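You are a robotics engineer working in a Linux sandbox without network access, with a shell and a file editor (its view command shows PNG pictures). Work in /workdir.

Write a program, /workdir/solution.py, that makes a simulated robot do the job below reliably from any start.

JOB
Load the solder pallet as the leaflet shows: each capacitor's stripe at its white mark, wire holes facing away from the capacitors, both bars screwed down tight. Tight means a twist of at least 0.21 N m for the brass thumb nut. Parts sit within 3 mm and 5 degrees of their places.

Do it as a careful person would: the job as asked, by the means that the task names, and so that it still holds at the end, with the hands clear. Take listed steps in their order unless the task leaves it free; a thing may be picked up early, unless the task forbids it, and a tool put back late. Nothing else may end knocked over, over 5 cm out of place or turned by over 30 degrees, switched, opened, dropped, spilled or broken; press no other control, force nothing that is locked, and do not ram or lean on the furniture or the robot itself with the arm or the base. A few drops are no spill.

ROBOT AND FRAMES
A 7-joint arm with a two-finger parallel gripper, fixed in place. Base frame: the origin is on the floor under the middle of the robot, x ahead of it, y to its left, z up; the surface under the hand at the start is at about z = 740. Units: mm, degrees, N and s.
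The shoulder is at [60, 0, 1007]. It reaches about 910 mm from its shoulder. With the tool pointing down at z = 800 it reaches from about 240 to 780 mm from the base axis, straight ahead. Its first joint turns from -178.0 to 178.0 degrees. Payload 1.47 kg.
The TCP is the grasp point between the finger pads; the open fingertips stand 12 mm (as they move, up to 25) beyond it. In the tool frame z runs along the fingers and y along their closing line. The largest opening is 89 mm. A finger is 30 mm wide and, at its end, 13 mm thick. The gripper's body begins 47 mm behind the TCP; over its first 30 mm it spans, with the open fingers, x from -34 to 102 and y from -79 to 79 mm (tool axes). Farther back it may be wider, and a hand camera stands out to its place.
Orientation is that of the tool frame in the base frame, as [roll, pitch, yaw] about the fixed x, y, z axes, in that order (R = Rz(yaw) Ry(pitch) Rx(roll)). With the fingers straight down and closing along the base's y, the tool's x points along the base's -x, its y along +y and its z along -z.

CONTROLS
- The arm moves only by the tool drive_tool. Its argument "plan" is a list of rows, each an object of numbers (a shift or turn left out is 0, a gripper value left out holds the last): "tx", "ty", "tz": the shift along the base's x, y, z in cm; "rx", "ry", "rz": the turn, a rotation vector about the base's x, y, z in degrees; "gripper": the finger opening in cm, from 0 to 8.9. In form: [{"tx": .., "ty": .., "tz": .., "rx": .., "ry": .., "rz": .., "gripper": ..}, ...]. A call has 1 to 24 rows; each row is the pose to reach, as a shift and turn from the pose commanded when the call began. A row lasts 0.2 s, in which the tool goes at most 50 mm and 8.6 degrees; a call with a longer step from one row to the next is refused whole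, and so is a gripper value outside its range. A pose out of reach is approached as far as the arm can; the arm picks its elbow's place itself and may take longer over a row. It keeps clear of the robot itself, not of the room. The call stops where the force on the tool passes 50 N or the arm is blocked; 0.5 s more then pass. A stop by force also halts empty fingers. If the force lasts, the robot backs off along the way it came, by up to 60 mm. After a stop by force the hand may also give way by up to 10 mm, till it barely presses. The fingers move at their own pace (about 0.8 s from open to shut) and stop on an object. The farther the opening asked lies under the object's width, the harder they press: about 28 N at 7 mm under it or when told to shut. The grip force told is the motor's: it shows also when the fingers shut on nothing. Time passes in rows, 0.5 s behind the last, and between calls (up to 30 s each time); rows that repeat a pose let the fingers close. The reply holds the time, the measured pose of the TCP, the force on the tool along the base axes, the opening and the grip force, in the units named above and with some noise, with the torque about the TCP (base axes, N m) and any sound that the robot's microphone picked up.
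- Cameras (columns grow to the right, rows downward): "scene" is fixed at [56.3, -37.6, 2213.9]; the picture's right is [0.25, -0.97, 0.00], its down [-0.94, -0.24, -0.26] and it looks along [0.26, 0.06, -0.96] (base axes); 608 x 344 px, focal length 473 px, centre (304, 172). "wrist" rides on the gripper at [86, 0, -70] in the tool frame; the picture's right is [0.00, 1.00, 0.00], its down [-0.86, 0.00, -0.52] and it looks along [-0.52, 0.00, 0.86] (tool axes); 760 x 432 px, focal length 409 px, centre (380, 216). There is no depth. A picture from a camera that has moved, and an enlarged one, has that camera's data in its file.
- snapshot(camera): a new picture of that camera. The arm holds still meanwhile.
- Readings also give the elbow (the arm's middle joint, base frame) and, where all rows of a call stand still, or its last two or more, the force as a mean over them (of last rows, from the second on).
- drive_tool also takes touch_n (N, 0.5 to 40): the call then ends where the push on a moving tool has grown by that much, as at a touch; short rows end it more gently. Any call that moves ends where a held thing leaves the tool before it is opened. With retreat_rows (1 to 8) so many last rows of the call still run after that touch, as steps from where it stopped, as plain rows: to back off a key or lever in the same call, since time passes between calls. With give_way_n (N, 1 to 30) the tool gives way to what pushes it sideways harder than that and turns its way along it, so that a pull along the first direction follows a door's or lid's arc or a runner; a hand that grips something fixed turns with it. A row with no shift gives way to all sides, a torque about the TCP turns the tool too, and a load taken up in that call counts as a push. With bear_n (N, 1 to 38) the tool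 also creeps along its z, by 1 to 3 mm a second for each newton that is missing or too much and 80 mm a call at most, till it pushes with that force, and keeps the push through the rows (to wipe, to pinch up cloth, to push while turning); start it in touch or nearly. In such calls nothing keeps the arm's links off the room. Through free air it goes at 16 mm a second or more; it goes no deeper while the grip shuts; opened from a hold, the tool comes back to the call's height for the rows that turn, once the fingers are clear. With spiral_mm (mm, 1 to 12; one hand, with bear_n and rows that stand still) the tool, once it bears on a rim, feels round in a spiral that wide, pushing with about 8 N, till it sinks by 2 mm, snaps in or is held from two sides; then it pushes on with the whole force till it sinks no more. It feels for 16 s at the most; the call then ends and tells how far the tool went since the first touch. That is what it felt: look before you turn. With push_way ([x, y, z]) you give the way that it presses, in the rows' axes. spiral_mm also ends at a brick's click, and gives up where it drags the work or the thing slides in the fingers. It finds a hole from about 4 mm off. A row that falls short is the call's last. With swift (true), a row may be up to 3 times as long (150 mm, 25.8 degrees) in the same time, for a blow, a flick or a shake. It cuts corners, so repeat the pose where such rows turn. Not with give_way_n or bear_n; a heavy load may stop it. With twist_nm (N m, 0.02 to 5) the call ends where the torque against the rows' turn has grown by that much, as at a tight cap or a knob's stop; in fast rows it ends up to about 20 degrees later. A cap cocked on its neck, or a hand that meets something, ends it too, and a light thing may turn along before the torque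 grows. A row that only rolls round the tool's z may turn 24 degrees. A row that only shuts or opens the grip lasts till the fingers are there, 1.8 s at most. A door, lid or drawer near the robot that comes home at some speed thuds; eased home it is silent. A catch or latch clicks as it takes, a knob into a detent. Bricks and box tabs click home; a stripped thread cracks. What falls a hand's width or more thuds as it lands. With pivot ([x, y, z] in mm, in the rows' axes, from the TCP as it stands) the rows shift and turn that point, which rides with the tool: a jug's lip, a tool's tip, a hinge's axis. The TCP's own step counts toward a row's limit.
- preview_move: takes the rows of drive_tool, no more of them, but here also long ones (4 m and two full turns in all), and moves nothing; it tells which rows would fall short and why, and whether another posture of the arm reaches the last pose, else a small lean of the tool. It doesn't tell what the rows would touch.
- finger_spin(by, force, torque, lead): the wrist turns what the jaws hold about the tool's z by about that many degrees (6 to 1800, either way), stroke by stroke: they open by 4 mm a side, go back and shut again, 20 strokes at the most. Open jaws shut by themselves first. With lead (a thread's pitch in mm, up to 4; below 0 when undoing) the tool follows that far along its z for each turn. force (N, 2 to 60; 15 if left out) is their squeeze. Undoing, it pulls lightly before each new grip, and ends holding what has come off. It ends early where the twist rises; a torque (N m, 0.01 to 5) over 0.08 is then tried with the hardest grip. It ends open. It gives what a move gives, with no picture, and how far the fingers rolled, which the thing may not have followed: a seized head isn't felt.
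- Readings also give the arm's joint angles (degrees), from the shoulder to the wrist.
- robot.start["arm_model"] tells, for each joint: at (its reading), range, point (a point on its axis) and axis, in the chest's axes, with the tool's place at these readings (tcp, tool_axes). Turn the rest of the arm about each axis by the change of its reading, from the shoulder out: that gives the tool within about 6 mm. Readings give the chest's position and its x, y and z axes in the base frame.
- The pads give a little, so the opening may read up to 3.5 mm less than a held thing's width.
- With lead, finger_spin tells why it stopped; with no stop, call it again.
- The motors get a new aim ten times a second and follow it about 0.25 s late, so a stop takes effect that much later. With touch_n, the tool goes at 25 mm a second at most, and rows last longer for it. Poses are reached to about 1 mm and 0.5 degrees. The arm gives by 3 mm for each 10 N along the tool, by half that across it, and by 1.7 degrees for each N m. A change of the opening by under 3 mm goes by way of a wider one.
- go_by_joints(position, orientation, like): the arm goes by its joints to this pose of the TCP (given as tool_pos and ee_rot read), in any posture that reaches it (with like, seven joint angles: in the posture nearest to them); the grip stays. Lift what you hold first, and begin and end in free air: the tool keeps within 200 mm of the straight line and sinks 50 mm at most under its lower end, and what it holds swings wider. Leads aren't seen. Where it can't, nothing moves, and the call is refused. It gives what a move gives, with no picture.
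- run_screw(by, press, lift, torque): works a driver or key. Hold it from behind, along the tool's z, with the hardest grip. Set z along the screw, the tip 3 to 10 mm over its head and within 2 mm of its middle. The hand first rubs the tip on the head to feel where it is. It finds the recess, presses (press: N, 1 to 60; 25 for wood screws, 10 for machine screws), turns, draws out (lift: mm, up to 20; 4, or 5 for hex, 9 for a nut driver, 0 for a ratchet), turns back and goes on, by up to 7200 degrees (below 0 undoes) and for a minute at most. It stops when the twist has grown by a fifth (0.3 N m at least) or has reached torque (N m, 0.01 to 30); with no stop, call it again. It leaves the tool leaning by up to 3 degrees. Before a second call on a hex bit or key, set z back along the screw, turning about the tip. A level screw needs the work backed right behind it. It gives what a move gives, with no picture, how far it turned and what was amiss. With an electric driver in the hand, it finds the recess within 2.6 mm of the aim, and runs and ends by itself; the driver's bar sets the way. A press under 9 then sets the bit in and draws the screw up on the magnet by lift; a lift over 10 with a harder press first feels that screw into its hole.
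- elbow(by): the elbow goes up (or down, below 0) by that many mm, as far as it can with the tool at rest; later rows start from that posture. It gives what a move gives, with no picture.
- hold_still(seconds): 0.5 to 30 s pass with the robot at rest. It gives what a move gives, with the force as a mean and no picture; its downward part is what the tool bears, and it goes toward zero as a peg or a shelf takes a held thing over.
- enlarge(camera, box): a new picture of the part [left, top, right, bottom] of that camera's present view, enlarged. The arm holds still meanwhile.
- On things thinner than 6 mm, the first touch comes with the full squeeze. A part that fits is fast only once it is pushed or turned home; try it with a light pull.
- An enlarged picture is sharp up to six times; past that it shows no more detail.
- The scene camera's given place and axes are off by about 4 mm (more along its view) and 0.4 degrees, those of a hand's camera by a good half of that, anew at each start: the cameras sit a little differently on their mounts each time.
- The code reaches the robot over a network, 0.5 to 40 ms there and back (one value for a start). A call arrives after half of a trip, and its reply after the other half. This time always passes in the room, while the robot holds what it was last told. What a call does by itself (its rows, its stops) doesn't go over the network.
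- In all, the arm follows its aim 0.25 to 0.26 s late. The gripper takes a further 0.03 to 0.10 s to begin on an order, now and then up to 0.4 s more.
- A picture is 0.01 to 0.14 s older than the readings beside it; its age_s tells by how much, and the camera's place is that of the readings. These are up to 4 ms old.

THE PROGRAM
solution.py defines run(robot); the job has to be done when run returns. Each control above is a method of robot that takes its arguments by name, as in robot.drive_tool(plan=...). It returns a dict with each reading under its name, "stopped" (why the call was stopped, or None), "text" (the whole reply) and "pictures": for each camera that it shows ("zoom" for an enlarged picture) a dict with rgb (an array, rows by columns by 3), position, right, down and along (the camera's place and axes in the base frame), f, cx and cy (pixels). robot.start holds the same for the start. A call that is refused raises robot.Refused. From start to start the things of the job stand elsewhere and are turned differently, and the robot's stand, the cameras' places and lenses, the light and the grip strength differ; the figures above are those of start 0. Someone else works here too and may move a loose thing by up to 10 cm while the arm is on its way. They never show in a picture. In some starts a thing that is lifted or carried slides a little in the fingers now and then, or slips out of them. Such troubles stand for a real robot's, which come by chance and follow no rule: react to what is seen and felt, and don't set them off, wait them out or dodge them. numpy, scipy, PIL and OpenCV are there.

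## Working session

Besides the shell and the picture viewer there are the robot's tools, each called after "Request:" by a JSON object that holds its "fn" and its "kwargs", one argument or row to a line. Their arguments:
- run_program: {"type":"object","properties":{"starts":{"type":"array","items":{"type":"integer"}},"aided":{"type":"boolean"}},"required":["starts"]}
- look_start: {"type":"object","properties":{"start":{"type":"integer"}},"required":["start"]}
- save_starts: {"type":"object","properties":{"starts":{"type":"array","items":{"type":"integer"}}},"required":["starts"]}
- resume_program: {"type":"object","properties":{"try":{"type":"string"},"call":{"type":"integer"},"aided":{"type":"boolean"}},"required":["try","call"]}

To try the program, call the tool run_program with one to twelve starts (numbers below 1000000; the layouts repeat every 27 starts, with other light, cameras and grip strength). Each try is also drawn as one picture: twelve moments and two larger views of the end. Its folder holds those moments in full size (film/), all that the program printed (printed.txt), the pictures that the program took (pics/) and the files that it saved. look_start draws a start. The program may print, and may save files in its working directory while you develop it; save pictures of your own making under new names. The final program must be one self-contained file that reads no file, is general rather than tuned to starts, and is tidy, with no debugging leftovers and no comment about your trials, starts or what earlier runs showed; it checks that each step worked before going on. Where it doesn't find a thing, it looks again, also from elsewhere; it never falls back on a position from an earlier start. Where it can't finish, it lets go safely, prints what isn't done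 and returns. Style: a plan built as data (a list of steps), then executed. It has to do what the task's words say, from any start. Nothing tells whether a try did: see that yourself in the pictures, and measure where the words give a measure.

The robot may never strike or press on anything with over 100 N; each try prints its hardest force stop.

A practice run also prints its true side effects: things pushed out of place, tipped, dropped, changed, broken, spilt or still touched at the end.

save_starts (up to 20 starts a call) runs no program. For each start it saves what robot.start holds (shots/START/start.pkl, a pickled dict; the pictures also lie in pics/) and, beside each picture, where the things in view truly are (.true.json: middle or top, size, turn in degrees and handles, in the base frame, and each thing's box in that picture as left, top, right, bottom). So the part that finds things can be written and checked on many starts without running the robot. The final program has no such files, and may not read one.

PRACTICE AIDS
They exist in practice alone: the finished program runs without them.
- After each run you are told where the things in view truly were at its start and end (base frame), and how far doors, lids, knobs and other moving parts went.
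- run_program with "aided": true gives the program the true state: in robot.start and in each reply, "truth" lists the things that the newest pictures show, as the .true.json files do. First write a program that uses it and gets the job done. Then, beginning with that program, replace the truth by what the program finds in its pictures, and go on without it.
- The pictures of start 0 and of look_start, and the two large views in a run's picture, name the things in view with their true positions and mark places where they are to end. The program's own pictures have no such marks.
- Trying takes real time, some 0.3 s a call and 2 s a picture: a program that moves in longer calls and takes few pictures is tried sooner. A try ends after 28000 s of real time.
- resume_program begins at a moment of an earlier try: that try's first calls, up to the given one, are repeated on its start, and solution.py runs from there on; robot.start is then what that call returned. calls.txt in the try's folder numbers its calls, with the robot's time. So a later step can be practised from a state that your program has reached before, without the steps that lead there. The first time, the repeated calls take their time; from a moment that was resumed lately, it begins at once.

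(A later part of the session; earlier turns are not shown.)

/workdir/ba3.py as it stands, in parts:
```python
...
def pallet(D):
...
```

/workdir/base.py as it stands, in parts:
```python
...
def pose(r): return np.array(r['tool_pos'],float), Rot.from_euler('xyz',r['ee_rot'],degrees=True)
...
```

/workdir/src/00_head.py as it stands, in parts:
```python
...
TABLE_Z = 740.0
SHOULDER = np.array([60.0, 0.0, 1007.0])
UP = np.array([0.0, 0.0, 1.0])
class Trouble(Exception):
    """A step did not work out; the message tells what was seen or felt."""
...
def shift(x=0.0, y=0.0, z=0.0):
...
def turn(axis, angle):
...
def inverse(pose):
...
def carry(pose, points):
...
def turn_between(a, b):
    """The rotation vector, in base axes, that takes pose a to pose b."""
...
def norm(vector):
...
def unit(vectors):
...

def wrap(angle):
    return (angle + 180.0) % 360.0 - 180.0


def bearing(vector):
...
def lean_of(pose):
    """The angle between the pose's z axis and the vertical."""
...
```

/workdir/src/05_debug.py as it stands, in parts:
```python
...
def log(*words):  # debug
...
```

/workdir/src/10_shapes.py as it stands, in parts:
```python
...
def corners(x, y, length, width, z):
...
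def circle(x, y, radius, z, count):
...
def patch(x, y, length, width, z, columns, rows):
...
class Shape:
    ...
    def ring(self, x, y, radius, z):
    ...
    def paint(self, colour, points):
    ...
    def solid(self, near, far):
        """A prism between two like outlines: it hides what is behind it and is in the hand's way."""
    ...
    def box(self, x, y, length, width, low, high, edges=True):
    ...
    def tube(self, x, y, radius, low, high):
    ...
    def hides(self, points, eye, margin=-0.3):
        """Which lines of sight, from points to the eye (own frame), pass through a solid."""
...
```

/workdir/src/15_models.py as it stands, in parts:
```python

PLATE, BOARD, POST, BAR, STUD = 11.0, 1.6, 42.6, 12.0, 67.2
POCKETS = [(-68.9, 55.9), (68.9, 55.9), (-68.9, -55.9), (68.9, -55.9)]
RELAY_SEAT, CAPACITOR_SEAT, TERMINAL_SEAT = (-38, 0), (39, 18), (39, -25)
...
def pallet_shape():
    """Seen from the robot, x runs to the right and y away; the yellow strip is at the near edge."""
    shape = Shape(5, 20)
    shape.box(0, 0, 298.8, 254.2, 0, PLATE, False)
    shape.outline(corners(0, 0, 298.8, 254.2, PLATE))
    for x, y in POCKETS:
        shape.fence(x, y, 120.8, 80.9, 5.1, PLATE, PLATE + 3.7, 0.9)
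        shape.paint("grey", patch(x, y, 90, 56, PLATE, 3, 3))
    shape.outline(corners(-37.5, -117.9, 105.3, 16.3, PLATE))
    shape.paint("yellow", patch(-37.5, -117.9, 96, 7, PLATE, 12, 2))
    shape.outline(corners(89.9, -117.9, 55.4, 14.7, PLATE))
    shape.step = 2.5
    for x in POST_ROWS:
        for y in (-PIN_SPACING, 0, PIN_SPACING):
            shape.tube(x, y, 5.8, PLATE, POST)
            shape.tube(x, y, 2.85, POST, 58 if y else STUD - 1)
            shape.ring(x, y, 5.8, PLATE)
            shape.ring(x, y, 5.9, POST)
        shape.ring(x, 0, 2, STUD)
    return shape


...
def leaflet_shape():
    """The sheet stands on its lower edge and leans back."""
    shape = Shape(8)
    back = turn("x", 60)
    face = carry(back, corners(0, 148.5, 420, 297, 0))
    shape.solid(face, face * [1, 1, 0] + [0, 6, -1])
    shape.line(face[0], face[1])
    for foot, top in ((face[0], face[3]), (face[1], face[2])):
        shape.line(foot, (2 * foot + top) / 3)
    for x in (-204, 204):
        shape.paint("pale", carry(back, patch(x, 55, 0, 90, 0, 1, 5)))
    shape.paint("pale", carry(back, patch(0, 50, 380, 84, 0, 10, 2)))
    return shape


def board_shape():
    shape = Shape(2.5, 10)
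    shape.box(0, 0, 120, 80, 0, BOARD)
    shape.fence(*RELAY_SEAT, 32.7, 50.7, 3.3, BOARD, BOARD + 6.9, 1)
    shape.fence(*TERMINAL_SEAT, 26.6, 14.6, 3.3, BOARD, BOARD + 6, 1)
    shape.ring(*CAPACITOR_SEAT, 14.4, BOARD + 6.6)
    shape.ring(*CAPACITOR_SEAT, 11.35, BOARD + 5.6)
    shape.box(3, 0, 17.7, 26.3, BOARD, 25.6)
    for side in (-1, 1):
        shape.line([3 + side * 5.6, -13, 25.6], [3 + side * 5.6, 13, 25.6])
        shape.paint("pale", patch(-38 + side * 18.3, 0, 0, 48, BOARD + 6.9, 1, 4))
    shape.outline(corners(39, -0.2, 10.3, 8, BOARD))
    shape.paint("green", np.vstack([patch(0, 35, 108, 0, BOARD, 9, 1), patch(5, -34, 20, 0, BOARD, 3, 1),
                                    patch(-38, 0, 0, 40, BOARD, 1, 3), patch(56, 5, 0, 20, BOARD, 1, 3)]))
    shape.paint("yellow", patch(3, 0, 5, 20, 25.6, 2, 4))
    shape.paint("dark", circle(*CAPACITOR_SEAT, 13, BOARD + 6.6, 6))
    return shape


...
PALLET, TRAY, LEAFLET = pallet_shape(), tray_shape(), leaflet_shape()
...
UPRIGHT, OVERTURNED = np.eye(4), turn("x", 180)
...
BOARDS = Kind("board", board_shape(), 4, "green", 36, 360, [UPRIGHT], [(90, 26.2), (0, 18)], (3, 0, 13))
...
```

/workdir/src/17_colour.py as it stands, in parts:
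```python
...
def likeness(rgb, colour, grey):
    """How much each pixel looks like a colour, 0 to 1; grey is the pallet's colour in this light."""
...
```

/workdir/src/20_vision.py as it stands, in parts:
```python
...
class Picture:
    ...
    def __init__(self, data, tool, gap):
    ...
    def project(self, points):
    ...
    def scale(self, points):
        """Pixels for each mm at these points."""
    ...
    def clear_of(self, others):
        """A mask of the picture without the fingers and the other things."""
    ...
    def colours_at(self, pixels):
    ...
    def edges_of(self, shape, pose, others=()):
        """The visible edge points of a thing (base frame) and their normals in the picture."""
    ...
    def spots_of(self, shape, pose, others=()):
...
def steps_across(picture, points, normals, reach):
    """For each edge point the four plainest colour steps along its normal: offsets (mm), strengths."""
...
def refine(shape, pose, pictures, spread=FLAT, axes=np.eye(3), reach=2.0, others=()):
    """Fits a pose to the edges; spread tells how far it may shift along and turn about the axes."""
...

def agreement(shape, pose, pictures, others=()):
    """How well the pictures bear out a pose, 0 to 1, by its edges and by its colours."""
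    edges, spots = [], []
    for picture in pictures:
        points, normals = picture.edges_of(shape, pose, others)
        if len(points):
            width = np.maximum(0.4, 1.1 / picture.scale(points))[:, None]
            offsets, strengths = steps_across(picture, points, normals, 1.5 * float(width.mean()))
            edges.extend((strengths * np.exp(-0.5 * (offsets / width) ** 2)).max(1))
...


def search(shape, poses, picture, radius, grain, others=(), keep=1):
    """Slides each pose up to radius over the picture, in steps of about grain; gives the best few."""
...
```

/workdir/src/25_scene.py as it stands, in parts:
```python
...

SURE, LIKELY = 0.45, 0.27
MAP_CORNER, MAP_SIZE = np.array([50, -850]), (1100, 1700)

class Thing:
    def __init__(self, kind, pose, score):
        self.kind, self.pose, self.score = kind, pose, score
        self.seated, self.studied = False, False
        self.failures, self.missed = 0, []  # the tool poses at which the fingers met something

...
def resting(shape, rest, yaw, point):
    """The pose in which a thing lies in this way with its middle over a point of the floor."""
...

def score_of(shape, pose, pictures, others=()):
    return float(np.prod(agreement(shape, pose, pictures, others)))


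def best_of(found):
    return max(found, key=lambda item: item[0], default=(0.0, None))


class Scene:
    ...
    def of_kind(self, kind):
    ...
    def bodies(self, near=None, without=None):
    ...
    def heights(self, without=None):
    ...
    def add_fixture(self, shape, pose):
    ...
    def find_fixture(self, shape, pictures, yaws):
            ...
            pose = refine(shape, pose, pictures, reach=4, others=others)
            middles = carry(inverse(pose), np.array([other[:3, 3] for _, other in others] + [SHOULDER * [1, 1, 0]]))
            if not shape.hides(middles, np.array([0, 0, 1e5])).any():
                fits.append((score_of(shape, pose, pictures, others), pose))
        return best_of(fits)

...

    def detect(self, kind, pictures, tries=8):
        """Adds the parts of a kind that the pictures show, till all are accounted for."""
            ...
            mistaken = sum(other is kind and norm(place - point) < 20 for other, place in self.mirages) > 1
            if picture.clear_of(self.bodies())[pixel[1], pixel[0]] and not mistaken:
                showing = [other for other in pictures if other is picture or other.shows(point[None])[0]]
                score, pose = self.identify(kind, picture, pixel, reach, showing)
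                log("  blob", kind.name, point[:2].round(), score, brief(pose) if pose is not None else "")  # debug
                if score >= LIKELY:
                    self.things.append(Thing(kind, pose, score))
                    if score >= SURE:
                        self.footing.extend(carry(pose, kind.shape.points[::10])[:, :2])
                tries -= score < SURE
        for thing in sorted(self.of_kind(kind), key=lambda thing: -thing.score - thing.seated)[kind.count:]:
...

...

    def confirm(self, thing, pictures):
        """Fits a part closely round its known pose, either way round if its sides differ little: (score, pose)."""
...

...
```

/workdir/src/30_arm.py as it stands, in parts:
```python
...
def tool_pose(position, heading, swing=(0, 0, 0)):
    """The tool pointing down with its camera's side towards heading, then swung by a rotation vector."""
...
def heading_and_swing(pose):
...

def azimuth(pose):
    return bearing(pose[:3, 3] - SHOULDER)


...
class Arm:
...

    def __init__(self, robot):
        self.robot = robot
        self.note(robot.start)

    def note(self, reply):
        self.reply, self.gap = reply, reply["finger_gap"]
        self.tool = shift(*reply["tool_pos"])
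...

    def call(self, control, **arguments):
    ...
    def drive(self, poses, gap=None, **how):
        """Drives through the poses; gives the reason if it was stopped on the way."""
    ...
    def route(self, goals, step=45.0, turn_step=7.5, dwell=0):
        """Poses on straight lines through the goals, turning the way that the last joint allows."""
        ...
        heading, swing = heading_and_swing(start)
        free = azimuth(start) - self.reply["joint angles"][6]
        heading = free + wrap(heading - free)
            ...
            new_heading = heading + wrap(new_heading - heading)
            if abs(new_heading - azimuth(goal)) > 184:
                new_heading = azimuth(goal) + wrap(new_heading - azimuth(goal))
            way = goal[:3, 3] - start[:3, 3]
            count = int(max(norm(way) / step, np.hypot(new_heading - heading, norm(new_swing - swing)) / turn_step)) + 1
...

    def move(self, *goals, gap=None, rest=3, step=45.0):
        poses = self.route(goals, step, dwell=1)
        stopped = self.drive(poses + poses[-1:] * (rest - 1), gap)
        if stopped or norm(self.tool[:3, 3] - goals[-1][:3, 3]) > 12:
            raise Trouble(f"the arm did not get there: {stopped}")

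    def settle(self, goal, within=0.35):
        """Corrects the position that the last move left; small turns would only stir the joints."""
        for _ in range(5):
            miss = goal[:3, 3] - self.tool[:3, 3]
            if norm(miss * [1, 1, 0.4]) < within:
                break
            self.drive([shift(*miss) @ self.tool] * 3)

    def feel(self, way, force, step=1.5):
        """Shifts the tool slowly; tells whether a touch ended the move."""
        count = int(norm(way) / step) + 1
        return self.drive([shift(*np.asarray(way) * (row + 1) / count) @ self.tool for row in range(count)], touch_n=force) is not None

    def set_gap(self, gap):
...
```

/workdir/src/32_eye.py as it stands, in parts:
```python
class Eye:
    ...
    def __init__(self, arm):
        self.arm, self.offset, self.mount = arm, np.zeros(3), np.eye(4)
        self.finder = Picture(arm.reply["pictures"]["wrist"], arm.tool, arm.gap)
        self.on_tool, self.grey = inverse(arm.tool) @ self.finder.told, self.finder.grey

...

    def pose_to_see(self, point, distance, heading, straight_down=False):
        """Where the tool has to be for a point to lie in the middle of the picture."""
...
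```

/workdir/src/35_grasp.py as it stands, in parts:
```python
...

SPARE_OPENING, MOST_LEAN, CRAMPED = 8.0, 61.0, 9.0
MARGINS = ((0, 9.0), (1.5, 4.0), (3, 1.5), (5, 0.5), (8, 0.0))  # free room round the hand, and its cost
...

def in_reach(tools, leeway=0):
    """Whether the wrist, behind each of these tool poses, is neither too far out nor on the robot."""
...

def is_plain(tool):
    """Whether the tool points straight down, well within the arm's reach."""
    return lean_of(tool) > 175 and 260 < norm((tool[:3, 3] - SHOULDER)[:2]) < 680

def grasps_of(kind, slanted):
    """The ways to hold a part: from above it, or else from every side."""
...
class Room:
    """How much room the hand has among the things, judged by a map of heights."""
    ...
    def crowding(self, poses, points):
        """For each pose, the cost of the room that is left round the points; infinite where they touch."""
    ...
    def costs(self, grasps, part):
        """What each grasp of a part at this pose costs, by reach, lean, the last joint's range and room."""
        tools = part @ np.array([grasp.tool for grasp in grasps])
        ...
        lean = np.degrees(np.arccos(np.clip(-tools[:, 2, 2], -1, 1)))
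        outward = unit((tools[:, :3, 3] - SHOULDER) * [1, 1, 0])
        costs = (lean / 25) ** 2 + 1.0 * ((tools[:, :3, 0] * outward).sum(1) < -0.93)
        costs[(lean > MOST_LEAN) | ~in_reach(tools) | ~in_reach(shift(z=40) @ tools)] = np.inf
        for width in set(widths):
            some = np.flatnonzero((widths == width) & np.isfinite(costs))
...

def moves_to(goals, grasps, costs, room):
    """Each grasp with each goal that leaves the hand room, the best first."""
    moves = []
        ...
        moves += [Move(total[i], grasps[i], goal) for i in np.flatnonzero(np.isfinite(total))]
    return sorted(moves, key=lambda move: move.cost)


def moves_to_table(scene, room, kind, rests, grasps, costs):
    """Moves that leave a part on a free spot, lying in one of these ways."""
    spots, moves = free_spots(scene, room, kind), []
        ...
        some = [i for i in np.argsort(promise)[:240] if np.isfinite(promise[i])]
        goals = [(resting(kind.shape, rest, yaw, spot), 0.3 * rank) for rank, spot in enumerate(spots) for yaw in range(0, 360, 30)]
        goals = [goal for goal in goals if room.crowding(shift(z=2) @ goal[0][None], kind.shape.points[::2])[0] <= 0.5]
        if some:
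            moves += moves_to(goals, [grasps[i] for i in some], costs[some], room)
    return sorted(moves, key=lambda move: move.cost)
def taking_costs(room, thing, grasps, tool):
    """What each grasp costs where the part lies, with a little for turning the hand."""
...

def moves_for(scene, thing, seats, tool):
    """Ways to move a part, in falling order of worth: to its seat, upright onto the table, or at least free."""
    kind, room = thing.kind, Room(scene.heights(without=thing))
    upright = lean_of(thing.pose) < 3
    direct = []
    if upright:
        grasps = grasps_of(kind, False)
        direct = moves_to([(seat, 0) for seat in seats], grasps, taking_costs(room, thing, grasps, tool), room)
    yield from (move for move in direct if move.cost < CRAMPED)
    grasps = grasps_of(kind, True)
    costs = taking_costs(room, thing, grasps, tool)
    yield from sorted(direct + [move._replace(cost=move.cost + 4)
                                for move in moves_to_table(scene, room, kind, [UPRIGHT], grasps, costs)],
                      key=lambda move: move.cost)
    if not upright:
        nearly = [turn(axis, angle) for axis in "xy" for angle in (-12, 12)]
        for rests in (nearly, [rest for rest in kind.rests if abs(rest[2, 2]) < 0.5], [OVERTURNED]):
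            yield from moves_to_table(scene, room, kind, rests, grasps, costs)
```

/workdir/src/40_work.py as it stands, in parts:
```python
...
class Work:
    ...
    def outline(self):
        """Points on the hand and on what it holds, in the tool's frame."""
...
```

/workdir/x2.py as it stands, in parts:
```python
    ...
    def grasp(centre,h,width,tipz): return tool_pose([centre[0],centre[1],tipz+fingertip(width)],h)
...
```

View /workdir/view/a.png

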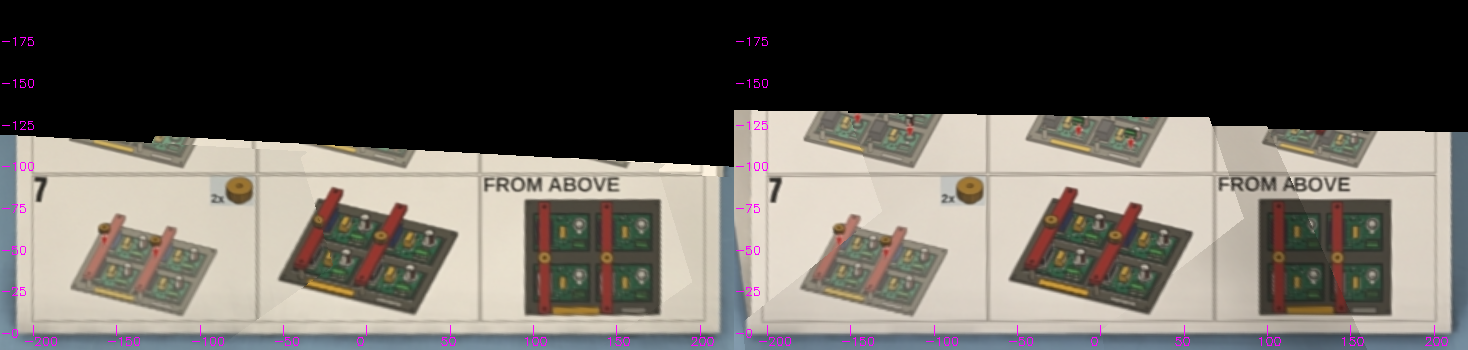

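```bash
cd /workdir; export OMP_NUM_THREADS=1 OPENBLAS_NUM_THREADS=1; cp -r src src_018; python - <<'E'
def sub(p,a,b,n=1):
    s=open(p).read(); assert s.count(a)>=1,(p,a); open(p,'w').write(s.replace(a,b))
p='src/15_models.py'
sub(p,'''    for x in (-204, 204):
        shape.paint("pale", carry(back, patch(x, 55, 0, 90, 0, 1, 5)))
    shape.paint("pale", carry(back, patch(0, 50, 380, 84, 0, 10, 2)))
''','''    shape.outline(carry(back, corners(136, 45.5, 80, 69, 0)))
    shape.paint("dark", carry(back, np.vstack([patch(136, 45, 64, 56, 0, 5, 4), patch(5, 45, 50, 30, 0, 4, 3)])))
    for x in (-190, -76, 80, 190):
        shape.paint("pale", carry(back, patch(x, 42, 0, 52, 0, 1, 6)))
''')
sub(p,'''    shape.box(3, 0, 17.7, 26.3, BOARD, 25.6)
''','''    shape.solid(circle(*CAPACITOR_SEAT, 14.4, BOARD, 12), circle(*CAPACITOR_SEAT, 14.4, BOARD + 5.6, 12))
    shape.box(3, 0, 17.7, 26.3, BOARD, 25.6)
''')
sub(p,"PLATE, BOARD, POST, BAR, STUD = 11.0, 1.6, 42.6, 12.0, 67.2","PLATE, BOARD, POST, BAR, STUD = 11.0, 1.6, 43.0, 12.0, 67.2")
sub(p,"shape.ring(x, y, 5.9, POST)","shape.ring(x, y, 5.9, POST - 0.3)")
sub(p,"shape.tube(x, y, 5.8, PLATE, POST)","shape.tube(x, y, 5.8, PLATE, POST - 0.3)")
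p='src/00_head.py'
sub(p,'''def wrap(angle):''','''def dot(a, b):
    return (a * b).sum(-1, keepdims=True)


def angle_about(axis, a, b):
    """The angle from a to b round an axis."""
    return np.degrees(np.arctan2(dot(np.cross(a, b), axis), dot(a, b)))


def wrap(angle):''')
p='src/30_arm.py'
sub(p,'''def azimuth(pose):
    return bearing(pose[:3, 3] - SHOULDER)
''','''def outward(point):
    return unit((point - SHOULDER) * [1, 1, 0])


def radius_of(point):
    return norm((point - SHOULDER)[:2])


def at_radius(point, radius):
    """The point moved towards or away from the shoulder's axis."""
    return point + (radius - radius_of(point)) * outward(point)


def posture(tools):
    """The joint angles that reach these tool poses with the elbow up, and the wrist's place from the shoulder."""
    along, upper, lower = tools[..., :3, 2], 297.7, 351.2
    forearm = flange = tools[..., :3, 3] - 247 * along - SHOULDER
    for _ in range(4):
        aside = unit(forearm - along * dot(forearm, along))
        wrist = flange - 76 * aside
        out, span = unit(wrist * [1, 1, 0]), np.sqrt(dot(wrist, wrist))
        rise = np.arcsin(wrist[..., 2:] / span)
        at_shoulder, at_wrist = (np.arccos(((span ** 2 + a * a - b * b) / (2 * span * a)).clip(-1, 1))
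                                 for a, b in ((upper, lower), (lower, upper)))
        pitch = rise - at_wrist - np.radians(12.75)
        forearm = out * np.cos(pitch) + UP * np.sin(pitch)
    hinge, second = unit(np.cross(forearm, along)), 79.85 - np.degrees(rise + at_shoulder)
    joints = [angle_about(UP, np.array([1, 0, 0]), out), second, 0 * second, 90 - np.degrees(pitch) - second,
              angle_about(forearm, np.cross(UP, out), hinge), angle_about(hinge, forearm, along),
              angle_about(along, aside, tools[..., :3, 0])]
    return np.concatenate(joints, -1), wrist


def in_reach(tools, leeway=0):
    """Whether at each of these tool poses the wrist is not too far out, not on the robot and well bent."""
    joints, wrist = posture(tools)
    flange = tools[..., :3, 3] - 247 * tools[..., :3, 2] - SHOULDER
    return ((np.linalg.norm(wrist, axis=-1) < 634 + leeway) & (np.linalg.norm(flange[..., :2], axis=-1) > 195 - leeway)
            & (joints[..., 5] > 16 - leeway / 3) & (abs(joints[..., 4]) < 110 + leeway))


def easiest_heading(pose):
    """The heading at which the last joint would stand in the middle of its range."""
    out = bearing(pose[:3, 3] - SHOULDER)
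    return out + wrap(heading_and_swing(pose)[0] + posture(pose)[0][6] - out)
''')
sub(p,'''free = azimuth(start) - self.reply["joint angles"][6]''','''free = easiest_heading(start) - self.joints[6]''')
sub(p,'''            if abs(new_heading - azimuth(goal)) > 184:
                new_heading = azimuth(goal) + wrap(new_heading - azimuth(goal))
''','''            easiest = easiest_heading(goal)
            if abs(new_heading - easiest) > 182:
                new_heading = easiest + wrap(new_heading - easiest)
''')
sub(p,'''self.reply, self.gap = reply, reply["finger_gap"]''','''self.joints, self.gap = reply["joint angles"], reply["finger_gap"]''')
sub('src/32_eye.py','arm.reply["pictures"]','arm.robot.start["pictures"]')
s=open('src/35_grasp.py').read(); i=s.index('def in_reach'); j=s.index('def is_plain'); open('src/35_grasp.py','w').write(s[:i]+s[j:])
E
cat > t10.py <<'E'
from lib import *
import re
err=[]
for f in glob.glob('runs/018*/log.txt'):
    for l in open(f):
        m=re.search(r'drive_tool.*\((\S+) (\S+) (\S+) \| (\S+) lean (\S+)\).* q \[(.*?)\]',l)
        if m and float(m[5])<.5:
            q=np.array(m[6].split(),float)
            T=tool_pose([float(m[i]) for i in (1,2,3)],float(m[4])); j,w=posture(T)
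            err.append([*wrap(j-q),*q,j[5],norm(w)])
err=np.array(err)
for lo,hi in ((0,3),(3,20),(20,45)):
    k=(abs(err[:,9])>=lo)&(abs(err[:,9])<hi); print(lo,k.sum(),np.percentile(abs(err[k,:7]),95,axis=0).round(1))
print(np.sort(err[:,14])[:40:4].round(),np.sort(err[:,15])[-40::4].round())
for r,lean in ((790,40),(790,30),(770,20),(700,0),(235,0),(200,0),(155,-20)):
    T=tool_pose((60+r,0,780),0,(0,-lean,0)); print(r,lean,posture(T)[0].round(),norm(posture(T)[1]),in_reach(T),easiest_heading(T))
E
python t10.py
```

```text
0 102 [2.7 0.5 2.  0.7 2.  0.8 1.5]
3 1071 [17.3  1.4 18.   0.7 13.   1.1  8.3]
20 435 [38.4  4.5 39.   1.1 22.   3.  14.9]
[25. 27. 27. 27. 28. 28. 28. 28. 29. 29.] [604. 606. 607. 611. 612. 615. 616. 625. 626. 631.]
790 40 [-0. 59.  0. 77.  0.  4.  0.] 579.5249283999327 False 1.4210854715202004e-13
790 30 [ 0. 61.  0. 66. -0. 22.  0.] 602.850987213409 True 2.842170943040401e-14
770 20 [ 0. 61.  0. 61. -0. 38.  0.] 614.4595718684498 True 0.0
700 0 [ 0. 61.  0. 55. -0. 65.  0.] 624.3204305483723 True 0.0
235 0 [  0. -23.  -0. 176.  -0.  27.   0.] 160.25292509047526 True 2.842170943040401e-14
200 0 [  0. -34.  -0. 183.  -0.  31.   0.] 125.60254774500497 True 2.842170943040401e-14
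155 -20 [  0. -24.  -0. 174.  -0.  50.   0.] 170.91521317238158 True 0.0
```

```bash
cd /workdir; export OMP_NUM_THREADS=1 OPENBLAS_NUM_THREADS=1; python - <<'E'
def sub(p,a,b,n=1):
    s=open(p).read(); assert s.count(a)>=1,(p,a); open(p,'w').write(s.replace(a,b))
p='src/30_arm.py'
s=open(p).read(); i=s.index('def in_reach'); j=s.index('def easiest_heading')
s=s[:i]+'''def strain(tools, leeway=0):
    """What each tool pose costs the arm; infinite if the wrist is too far out, on the robot or nearly straight."""
    joints, wrist = posture(tools)
    span, bend, roll = np.linalg.norm(wrist, axis=-1), joints[..., 5], abs(joints[..., 6])
    flange = tools[..., :3, 3] - 247 * tools[..., :3, 2] - SHOULDER
    possible = ((span < 638 + leeway / 2) & (np.linalg.norm(flange[..., :2], axis=-1) > 195 - leeway)
                & (joints[..., 3] < 178 + leeway / 5) & (abs(joints[..., 4]) < 110 + leeway) & (bend > 15 - leeway / 3))
    cost = np.interp(span, (620, 640), (0, 2)) + np.interp(bend, (15, 26), (3, 0)) + np.interp(roll, (150, 180), (0, 2))
    return np.where(possible, cost, np.inf)


def in_reach(tools, leeway=0):
    return np.isfinite(strain(tools, leeway))


'''+s[j:]
s=s.replace('''    def move(self, *goals, gap=None, rest=3, step=45.0):
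        poses = self.route(goals, step, dwell=1)
        stopped = self.drive(poses + poses[-1:] * (rest - 1), gap)
        if stopped or norm(self.tool[:3, 3] - goals[-1][:3, 3]) > 12:
            raise Trouble(f"the arm did not get there: {stopped}")
''','''    def move(self, *goals, gap=None, rest=3, step=45.0):
        poses = self.route(goals, step, dwell=1)
        stopped = self.drive(poses + poses[-1:] * (rest - 1), gap)
        if stopped or norm(self.tool[:3, 3] - goals[-1][:3, 3]) > 12 or norm(turn_between(self.tool, goals[-1])) > 6:
            raise Trouble(f"the arm did not get there: {stopped or 'it fell short'}")

    def is_contorted(self):
        return abs(self.joints[2]) > 70 or abs(self.joints[4]) > 130 or self.joints[5] < 3

    def unwind(self):
        """Draws the hand up and back as far as it goes, then brings the joints into their plain posture."""
        point = at_radius(self.tool[:3, 3], 420) * [1, 1, 0] + (TABLE_Z + 280) * UP
        for goal in (shift(z=np.clip(point[2] - self.tool[2, 3], 0, 110)) @ self.tool, shift(*point - self.tool[:3, 3]) @ self.tool):
            way = goal[:3, 3] - self.tool[:3, 3]
            self.drive([shift(*part * way) @ self.tool for part in np.linspace(0, 1, int(norm(way) / 40) + 2)[1:]])
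        home = tool_pose(point, bearing(outward(point)))
        self.call("go_by_joints", position=point.tolist(), like=posture(home)[0].tolist(),
                  orientation=Rotation.from_matrix(home[:3, :3]).as_euler("xyz", degrees=True).tolist())
''')
s=s.replace('''    def __init__(self, robot):
        self.robot = robot
        self.note(robot.start)
''','''    def __init__(self, robot):
        self.robot = robot
        self.note(robot.start)
''')
open(p,'w').write(s)

p='src/32_eye.py'
s=open(p).read(); i=s.index('    def pose_to_see')
s=s[:i]+'''    def pose_to_see(self, point, distance, heading, straight_down=False, lean=0):
        """Where the tool has to be for a point to lie in the middle of the picture; lean swings it outward."""
        along = self.on_tool[:3, 2]
        tool = tool_pose((0, 0, 0), heading, lean * np.cross(outward(point), UP))
        tool = tool @ turn("y", straight_down * np.degrees(np.arctan2(-along[0], along[2])))
        return shift(*point - carry(tool, self.on_tool[:3, 3] + distance * along)) @ tool

    def viewpoints(self, point, distance):
        """Tool poses in reach from which a point is seen from all round, the easiest first."""
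        tools = np.array([self.pose_to_see(point, distance, bearing(outward(point)) + side, *slant)
                          for side in range(-150, 180, 30)
                          for slant in ((False, 0), (True, 0), (False, -20), (False, 15), (False, 30), (False, 42))])
        costs = strain(tools) + [(180 - lean_of(tool)) / 15 + norm(turn_between(self.arm.tool, tool)) / 90 for tool in tools]
        return [tools[i] for i in np.argsort(costs) if np.isfinite(costs[i])]
'''
open(p,'w').write(s)

p='src/35_grasp.py'
s=open(p).read()
s=s.replace("SPARE_OPENING, MOST_LEAN, CRAMPED = 8.0, 61.0, 9.0","SPARE_OPENING, MOST_LEAN = 8.0, 61.0\nDETOUR, AWKWARD = 5.0, 17.0  # the cost of setting a part down on the way; a cost at which a second detour pays")
s=s.replace("return lean_of(tool) > 175 and 260 < norm((tool[:3, 3] - SHOULDER)[:2]) < 680","return lean_of(tool) > 175 and 260 < radius_of(tool[:3, 3]) < 680")
s=s.replace('''        outward = unit((tools[:, :3, 3] - SHOULDER) * [1, 1, 0])
        costs = (lean / 25) ** 2 + 1.0 * ((tools[:, :3, 0] * outward).sum(1) < -0.93)
        costs[(lean > MOST_LEAN) | ~in_reach(tools) | ~in_reach(shift(z=40) @ tools)] = np.inf
''','''        costs = np.where(lean < MOST_LEAN, (lean / 25) ** 2 + np.maximum(strain(tools), strain(shift(z=40) @ tools)), np.inf)
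''')
s=s.replace('"""What each grasp of a part at this pose costs, by reach, lean, the last joint\'s range and room."""','"""What each grasp of a part at this pose costs, by the hand\'s lean, the arm\'s strain and room."""')
s=s.replace('''        goals = [(resting(kind.shape, rest, yaw, spot), 0.3 * rank) for rank, spot in enumerate(spots) for yaw in range(0, 360, 30)]
        goals = [goal for goal in goals if room.crowding(shift(z=2) @ goal[0][None], kind.shape.points[::2])[0] <= 0.5]
''','''        goals = [(resting(kind.shape, rest, yaw, spot), 0.3 * rank) for rank, spot in enumerate(spots) for yaw in range(0, 360, 30)]
        goals = [(goal, extra + 4 * max(0, -goal[:3, 2] @ outward(goal[:3, 3]))) for goal, extra in goals
                 if room.crowding(shift(z=2) @ goal[None], kind.shape.points[::2])[0] <= 0.5]
''')
s=s.replace('"""Moves that leave a part on a free spot, lying in one of these ways."""','"""Moves that leave a part on a free spot, lying in one of these ways, its top rather away from the robot."""')
s=s.replace('''def moves_to(goals, grasps, costs, room):
    """Each grasp with each goal that leaves the hand room, the best first."""''','''def by_cost(moves, extra=0.0):
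    return sorted((move._replace(cost=move.cost + extra) for move in moves), key=lambda move: move.cost)


def moves_to(goals, grasps, costs, room):
    """Each grasp with each goal that leaves the hand room, the best first."""''')
s=s.replace("    return sorted(moves, key=lambda move: move.cost)\n","    return by_cost(moves)\n")
i=s.index('def moves_for')
s=s[:i]+'''def moves_for(scene, thing, seats, tool):
    """Ways to move a part, in falling order of worth: to its seat, upright onto the table, or at least free."""
    kind, room = thing.kind, Room(scene.heights(without=thing))
    seats, grasps = [(seat, 0) for seat in seats], grasps_of(kind, False)

    def via_table(rests):
        slanted = grasps_of(kind, True)
        return moves_to_table(scene, room, kind, rests, slanted, taking_costs(room, thing, slanted, tool))

    if lean_of(thing.pose) < 3:
        seating = moves_to(seats, grasps, np.array([grasp.cost for grasp in grasps]), room)
        if seating:
            direct = moves_to(seats, grasps, taking_costs(room, thing, grasps, tool), room)
            yield from (move for move in direct if move.cost < seating[0].cost + DETOUR + 1)
            yield from by_cost(direct + by_cost(via_table([UPRIGHT]), seating[0].cost + DETOUR))
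        return
    raising = via_table([UPRIGHT])
    yield from (move for move in raising if move.cost < AWKWARD)
    laying = via_table([rest for rest in kind.rests if abs(rest[2, 2]) < 0.5])
    yield from by_cost(raising + ([] if thing.laid else by_cost(laying, AWKWARD - DETOUR)))
    yield from via_table([turn(axis, angle) for axis in "xy" for angle in (-12, 12)])
    yield from laying
    yield from via_table([OVERTURNED])
'''
open(p,'w').write(s)

p='src/25_scene.py'
sub(p,"        self.seated, self.studied = False, False\n","        self.seated = self.studied = self.laid = False  # laid: set down on its side on purpose\n")
sub(p,'''            middles = carry(inverse(pose), np.array([other[:3, 3] for _, other in others] + [SHOULDER * [1, 1, 0]]))
            if not shape.hides(middles, np.array([0, 0, 1e5])).any():
''','''            taken = np.vstack([SHOULDER, *(carry(other, body.spots) for body, other in others)]) * [1, 1, 0]
            if not shape.hides(carry(inverse(pose), taken), np.array([0, 0, 1e5])).any():
''')
sub(p,'''                if score >= LIKELY:
                    self.things.append(Thing(kind, pose, score))
                    if score >= SURE:
                        self.footing.extend(carry(pose, kind.shape.points[::10])[:, :2])
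''','''                if score >= LIKELY:
                    self.add(Thing(kind, pose, score))
''')
sub(p,'''    def detect(self, kind, pictures, tries=8):''','''    def add(self, thing):
        """Notes a part, unless a better known one fills that room already."""
        rivals = [other for other in self.things if norm(other.middle - thing.middle) < (40 if other.kind is thing.kind is BOARDS else 11)]
        if not any(other.seated or other.score >= thing.score for other in rivals):
            self.things = [other for other in self.things if other not in rivals] + [thing]
            if thing.score >= SURE:
                self.footing.extend(carry(thing.pose, thing.kind.shape.points[::10])[:, :2])

    def detect(self, kind, pictures, tries=8):''')
sub(p,'''            if picture.clear_of(self.bodies())[pixel[1], pixel[0]] and not mistaken:
''','''            known = kind is BOARDS and any(thing.score >= SURE and norm(thing.middle - point) < 65 for thing in self.of_kind(kind))
            if picture.clear_of(self.bodies())[pixel[1], pixel[0]] and not mistaken and not known:
''')
sub(p,'''    def confirm(self, thing, pictures):''','''    def follow_pallet(self, pictures):
        """Finds the pallet anew if it has been shifted, and takes along what is on it."""
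        old, loads = self.fixtures[PALLET], self.bodies()[len(self.fixtures):]
        showing = [picture for picture in pictures if len(picture.edges_of(PALLET, old, loads)[0]) > 200]
        if not showing:
            return
        poses = [old @ turn("z", angle) for angle in np.arange(-15, 15.1, 1.5)]
        starts = [old]
        if edge_agreement(PALLET, refine(PALLET, old, showing, others=loads), showing, loads) < FIRM:
            starts += [pose for picture in showing for radius in (15, 110) for _, pose in search(PALLET, poses, picture, radius, 2, keep=2)]
        fits = []
        for pose in starts:
            moved = [(shape, pose @ inverse(old) @ place) for shape, place in loads if stands_on(old, place)]
            pose = refine(PALLET, refine(PALLET, pose, showing, reach=4, others=moved), showing, others=moved)
            fits.append((edge_agreement(PALLET, pose, showing, moved), pose))
        edges, pose = best_of(fits)
        log("  pallet", edges, (pose - old)[:2, 3], turn_between(old, pose)[2])  # debug
        if edges >= FIRM and abs(carry(pose, PALLET.vertices) - carry(old, PALLET.vertices)).max() > 1.5:
            for thing in self.things:
                if stands_on(old, thing.pose):
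                    thing.pose = pose @ inverse(old) @ thing.pose
            self.add_fixture(PALLET, pose)

    def confirm(self, thing, pictures):''')
sub(p,'''def best_of(found):''','''def stands_on(pallet, pose):
    """Whether a thing at this pose is over the pallet."""
    return (abs(carry(inverse(pallet), pose[:3, 3])[:2]) < PALLET.vertices.max(0)[:2]).all()


def best_of(found):''')
sub(p,"SURE, LIKELY = 0.45, 0.27\n","SURE, LIKELY = 0.45, 0.27  # of a score\nFIRM = 0.52  # of the edges' agreement\n")
p='src/20_vision.py'
s=open(p).read(); i=s.index('def agreement'); j=s.index('def search')
s=s[:i]+'''def edge_agreement(shape, pose, pictures, others=()):
    """How well the pictures bear out a pose by its edges, 0 to 1."""
    edges = []
    for picture in pictures:
        points, normals = picture.edges_of(shape, pose, others)
        if len(points):
            width = np.maximum(0.4, 1.1 / picture.scale(points))[:, None]
            offsets, strengths = steps_across(picture, points, normals, 1.5 * float(width.mean()))
            edges.extend((strengths * np.exp(-0.5 * (offsets / width) ** 2)).max(1))
    return float(np.mean(edges)) if len(edges) > 15 else 0.0


def colour_agreement(shape, pose, pictures, others=()):
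    spots = []
    for picture in pictures:
        points, colours = picture.spots_of(shape, pose, others)
        for colour in set(colours):
            spots.extend(likeness(picture.colours_at(picture.project(points[colours == colour])), colour, picture.grey))
    return float(np.mean(spots)) if len(spots) > 3 else 0.0


def score_of(shape, pose, pictures, others=()):
    return edge_agreement(shape, pose, pictures, others) * colour_agreement(shape, pose, pictures, others)


'''+s[j:]
open(p,'w').write(s)
sub('src/25_scene.py','''def score_of(shape, pose, pictures, others=()):
    return float(np.prod(agreement(shape, pose, pictures, others)))


''','')
open('lib.py','a').write("def agreement(*a): return edge_agreement(*a),colour_agreement(*a)\n")
E
grep -h "^  carrier" runs/018*/log.txt | awk '{print $2}' | sort | uniq -c | tr '\n' ' '
```

```text
     14 0.00       1 0.72       3 0.74       1 0.75       4 0.76       2 0.77       3 0.78       3 0.79       4 0.80       6 0.81       6 0.82       8 0.83      10 0.84       4 0.85       3 0.86       7 0.87      12 0.88       8 0.89       7 0.90       1 0.91 
```

```bash
cd /workdir && wc -l src/*.py
```

```text
   94 src/00_head.py
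   16 src/05_debug.py
  111 src/10_shapes.py
  168 src/15_models.py
   28 src/17_colour.py
  268 src/20_vision.py
  250 src/25_scene.py
  170 src/30_arm.py
   54 src/32_eye.py
  149 src/35_grasp.py
  443 src/40_work.py
   43 src/50_plan.py
 1794 total
```

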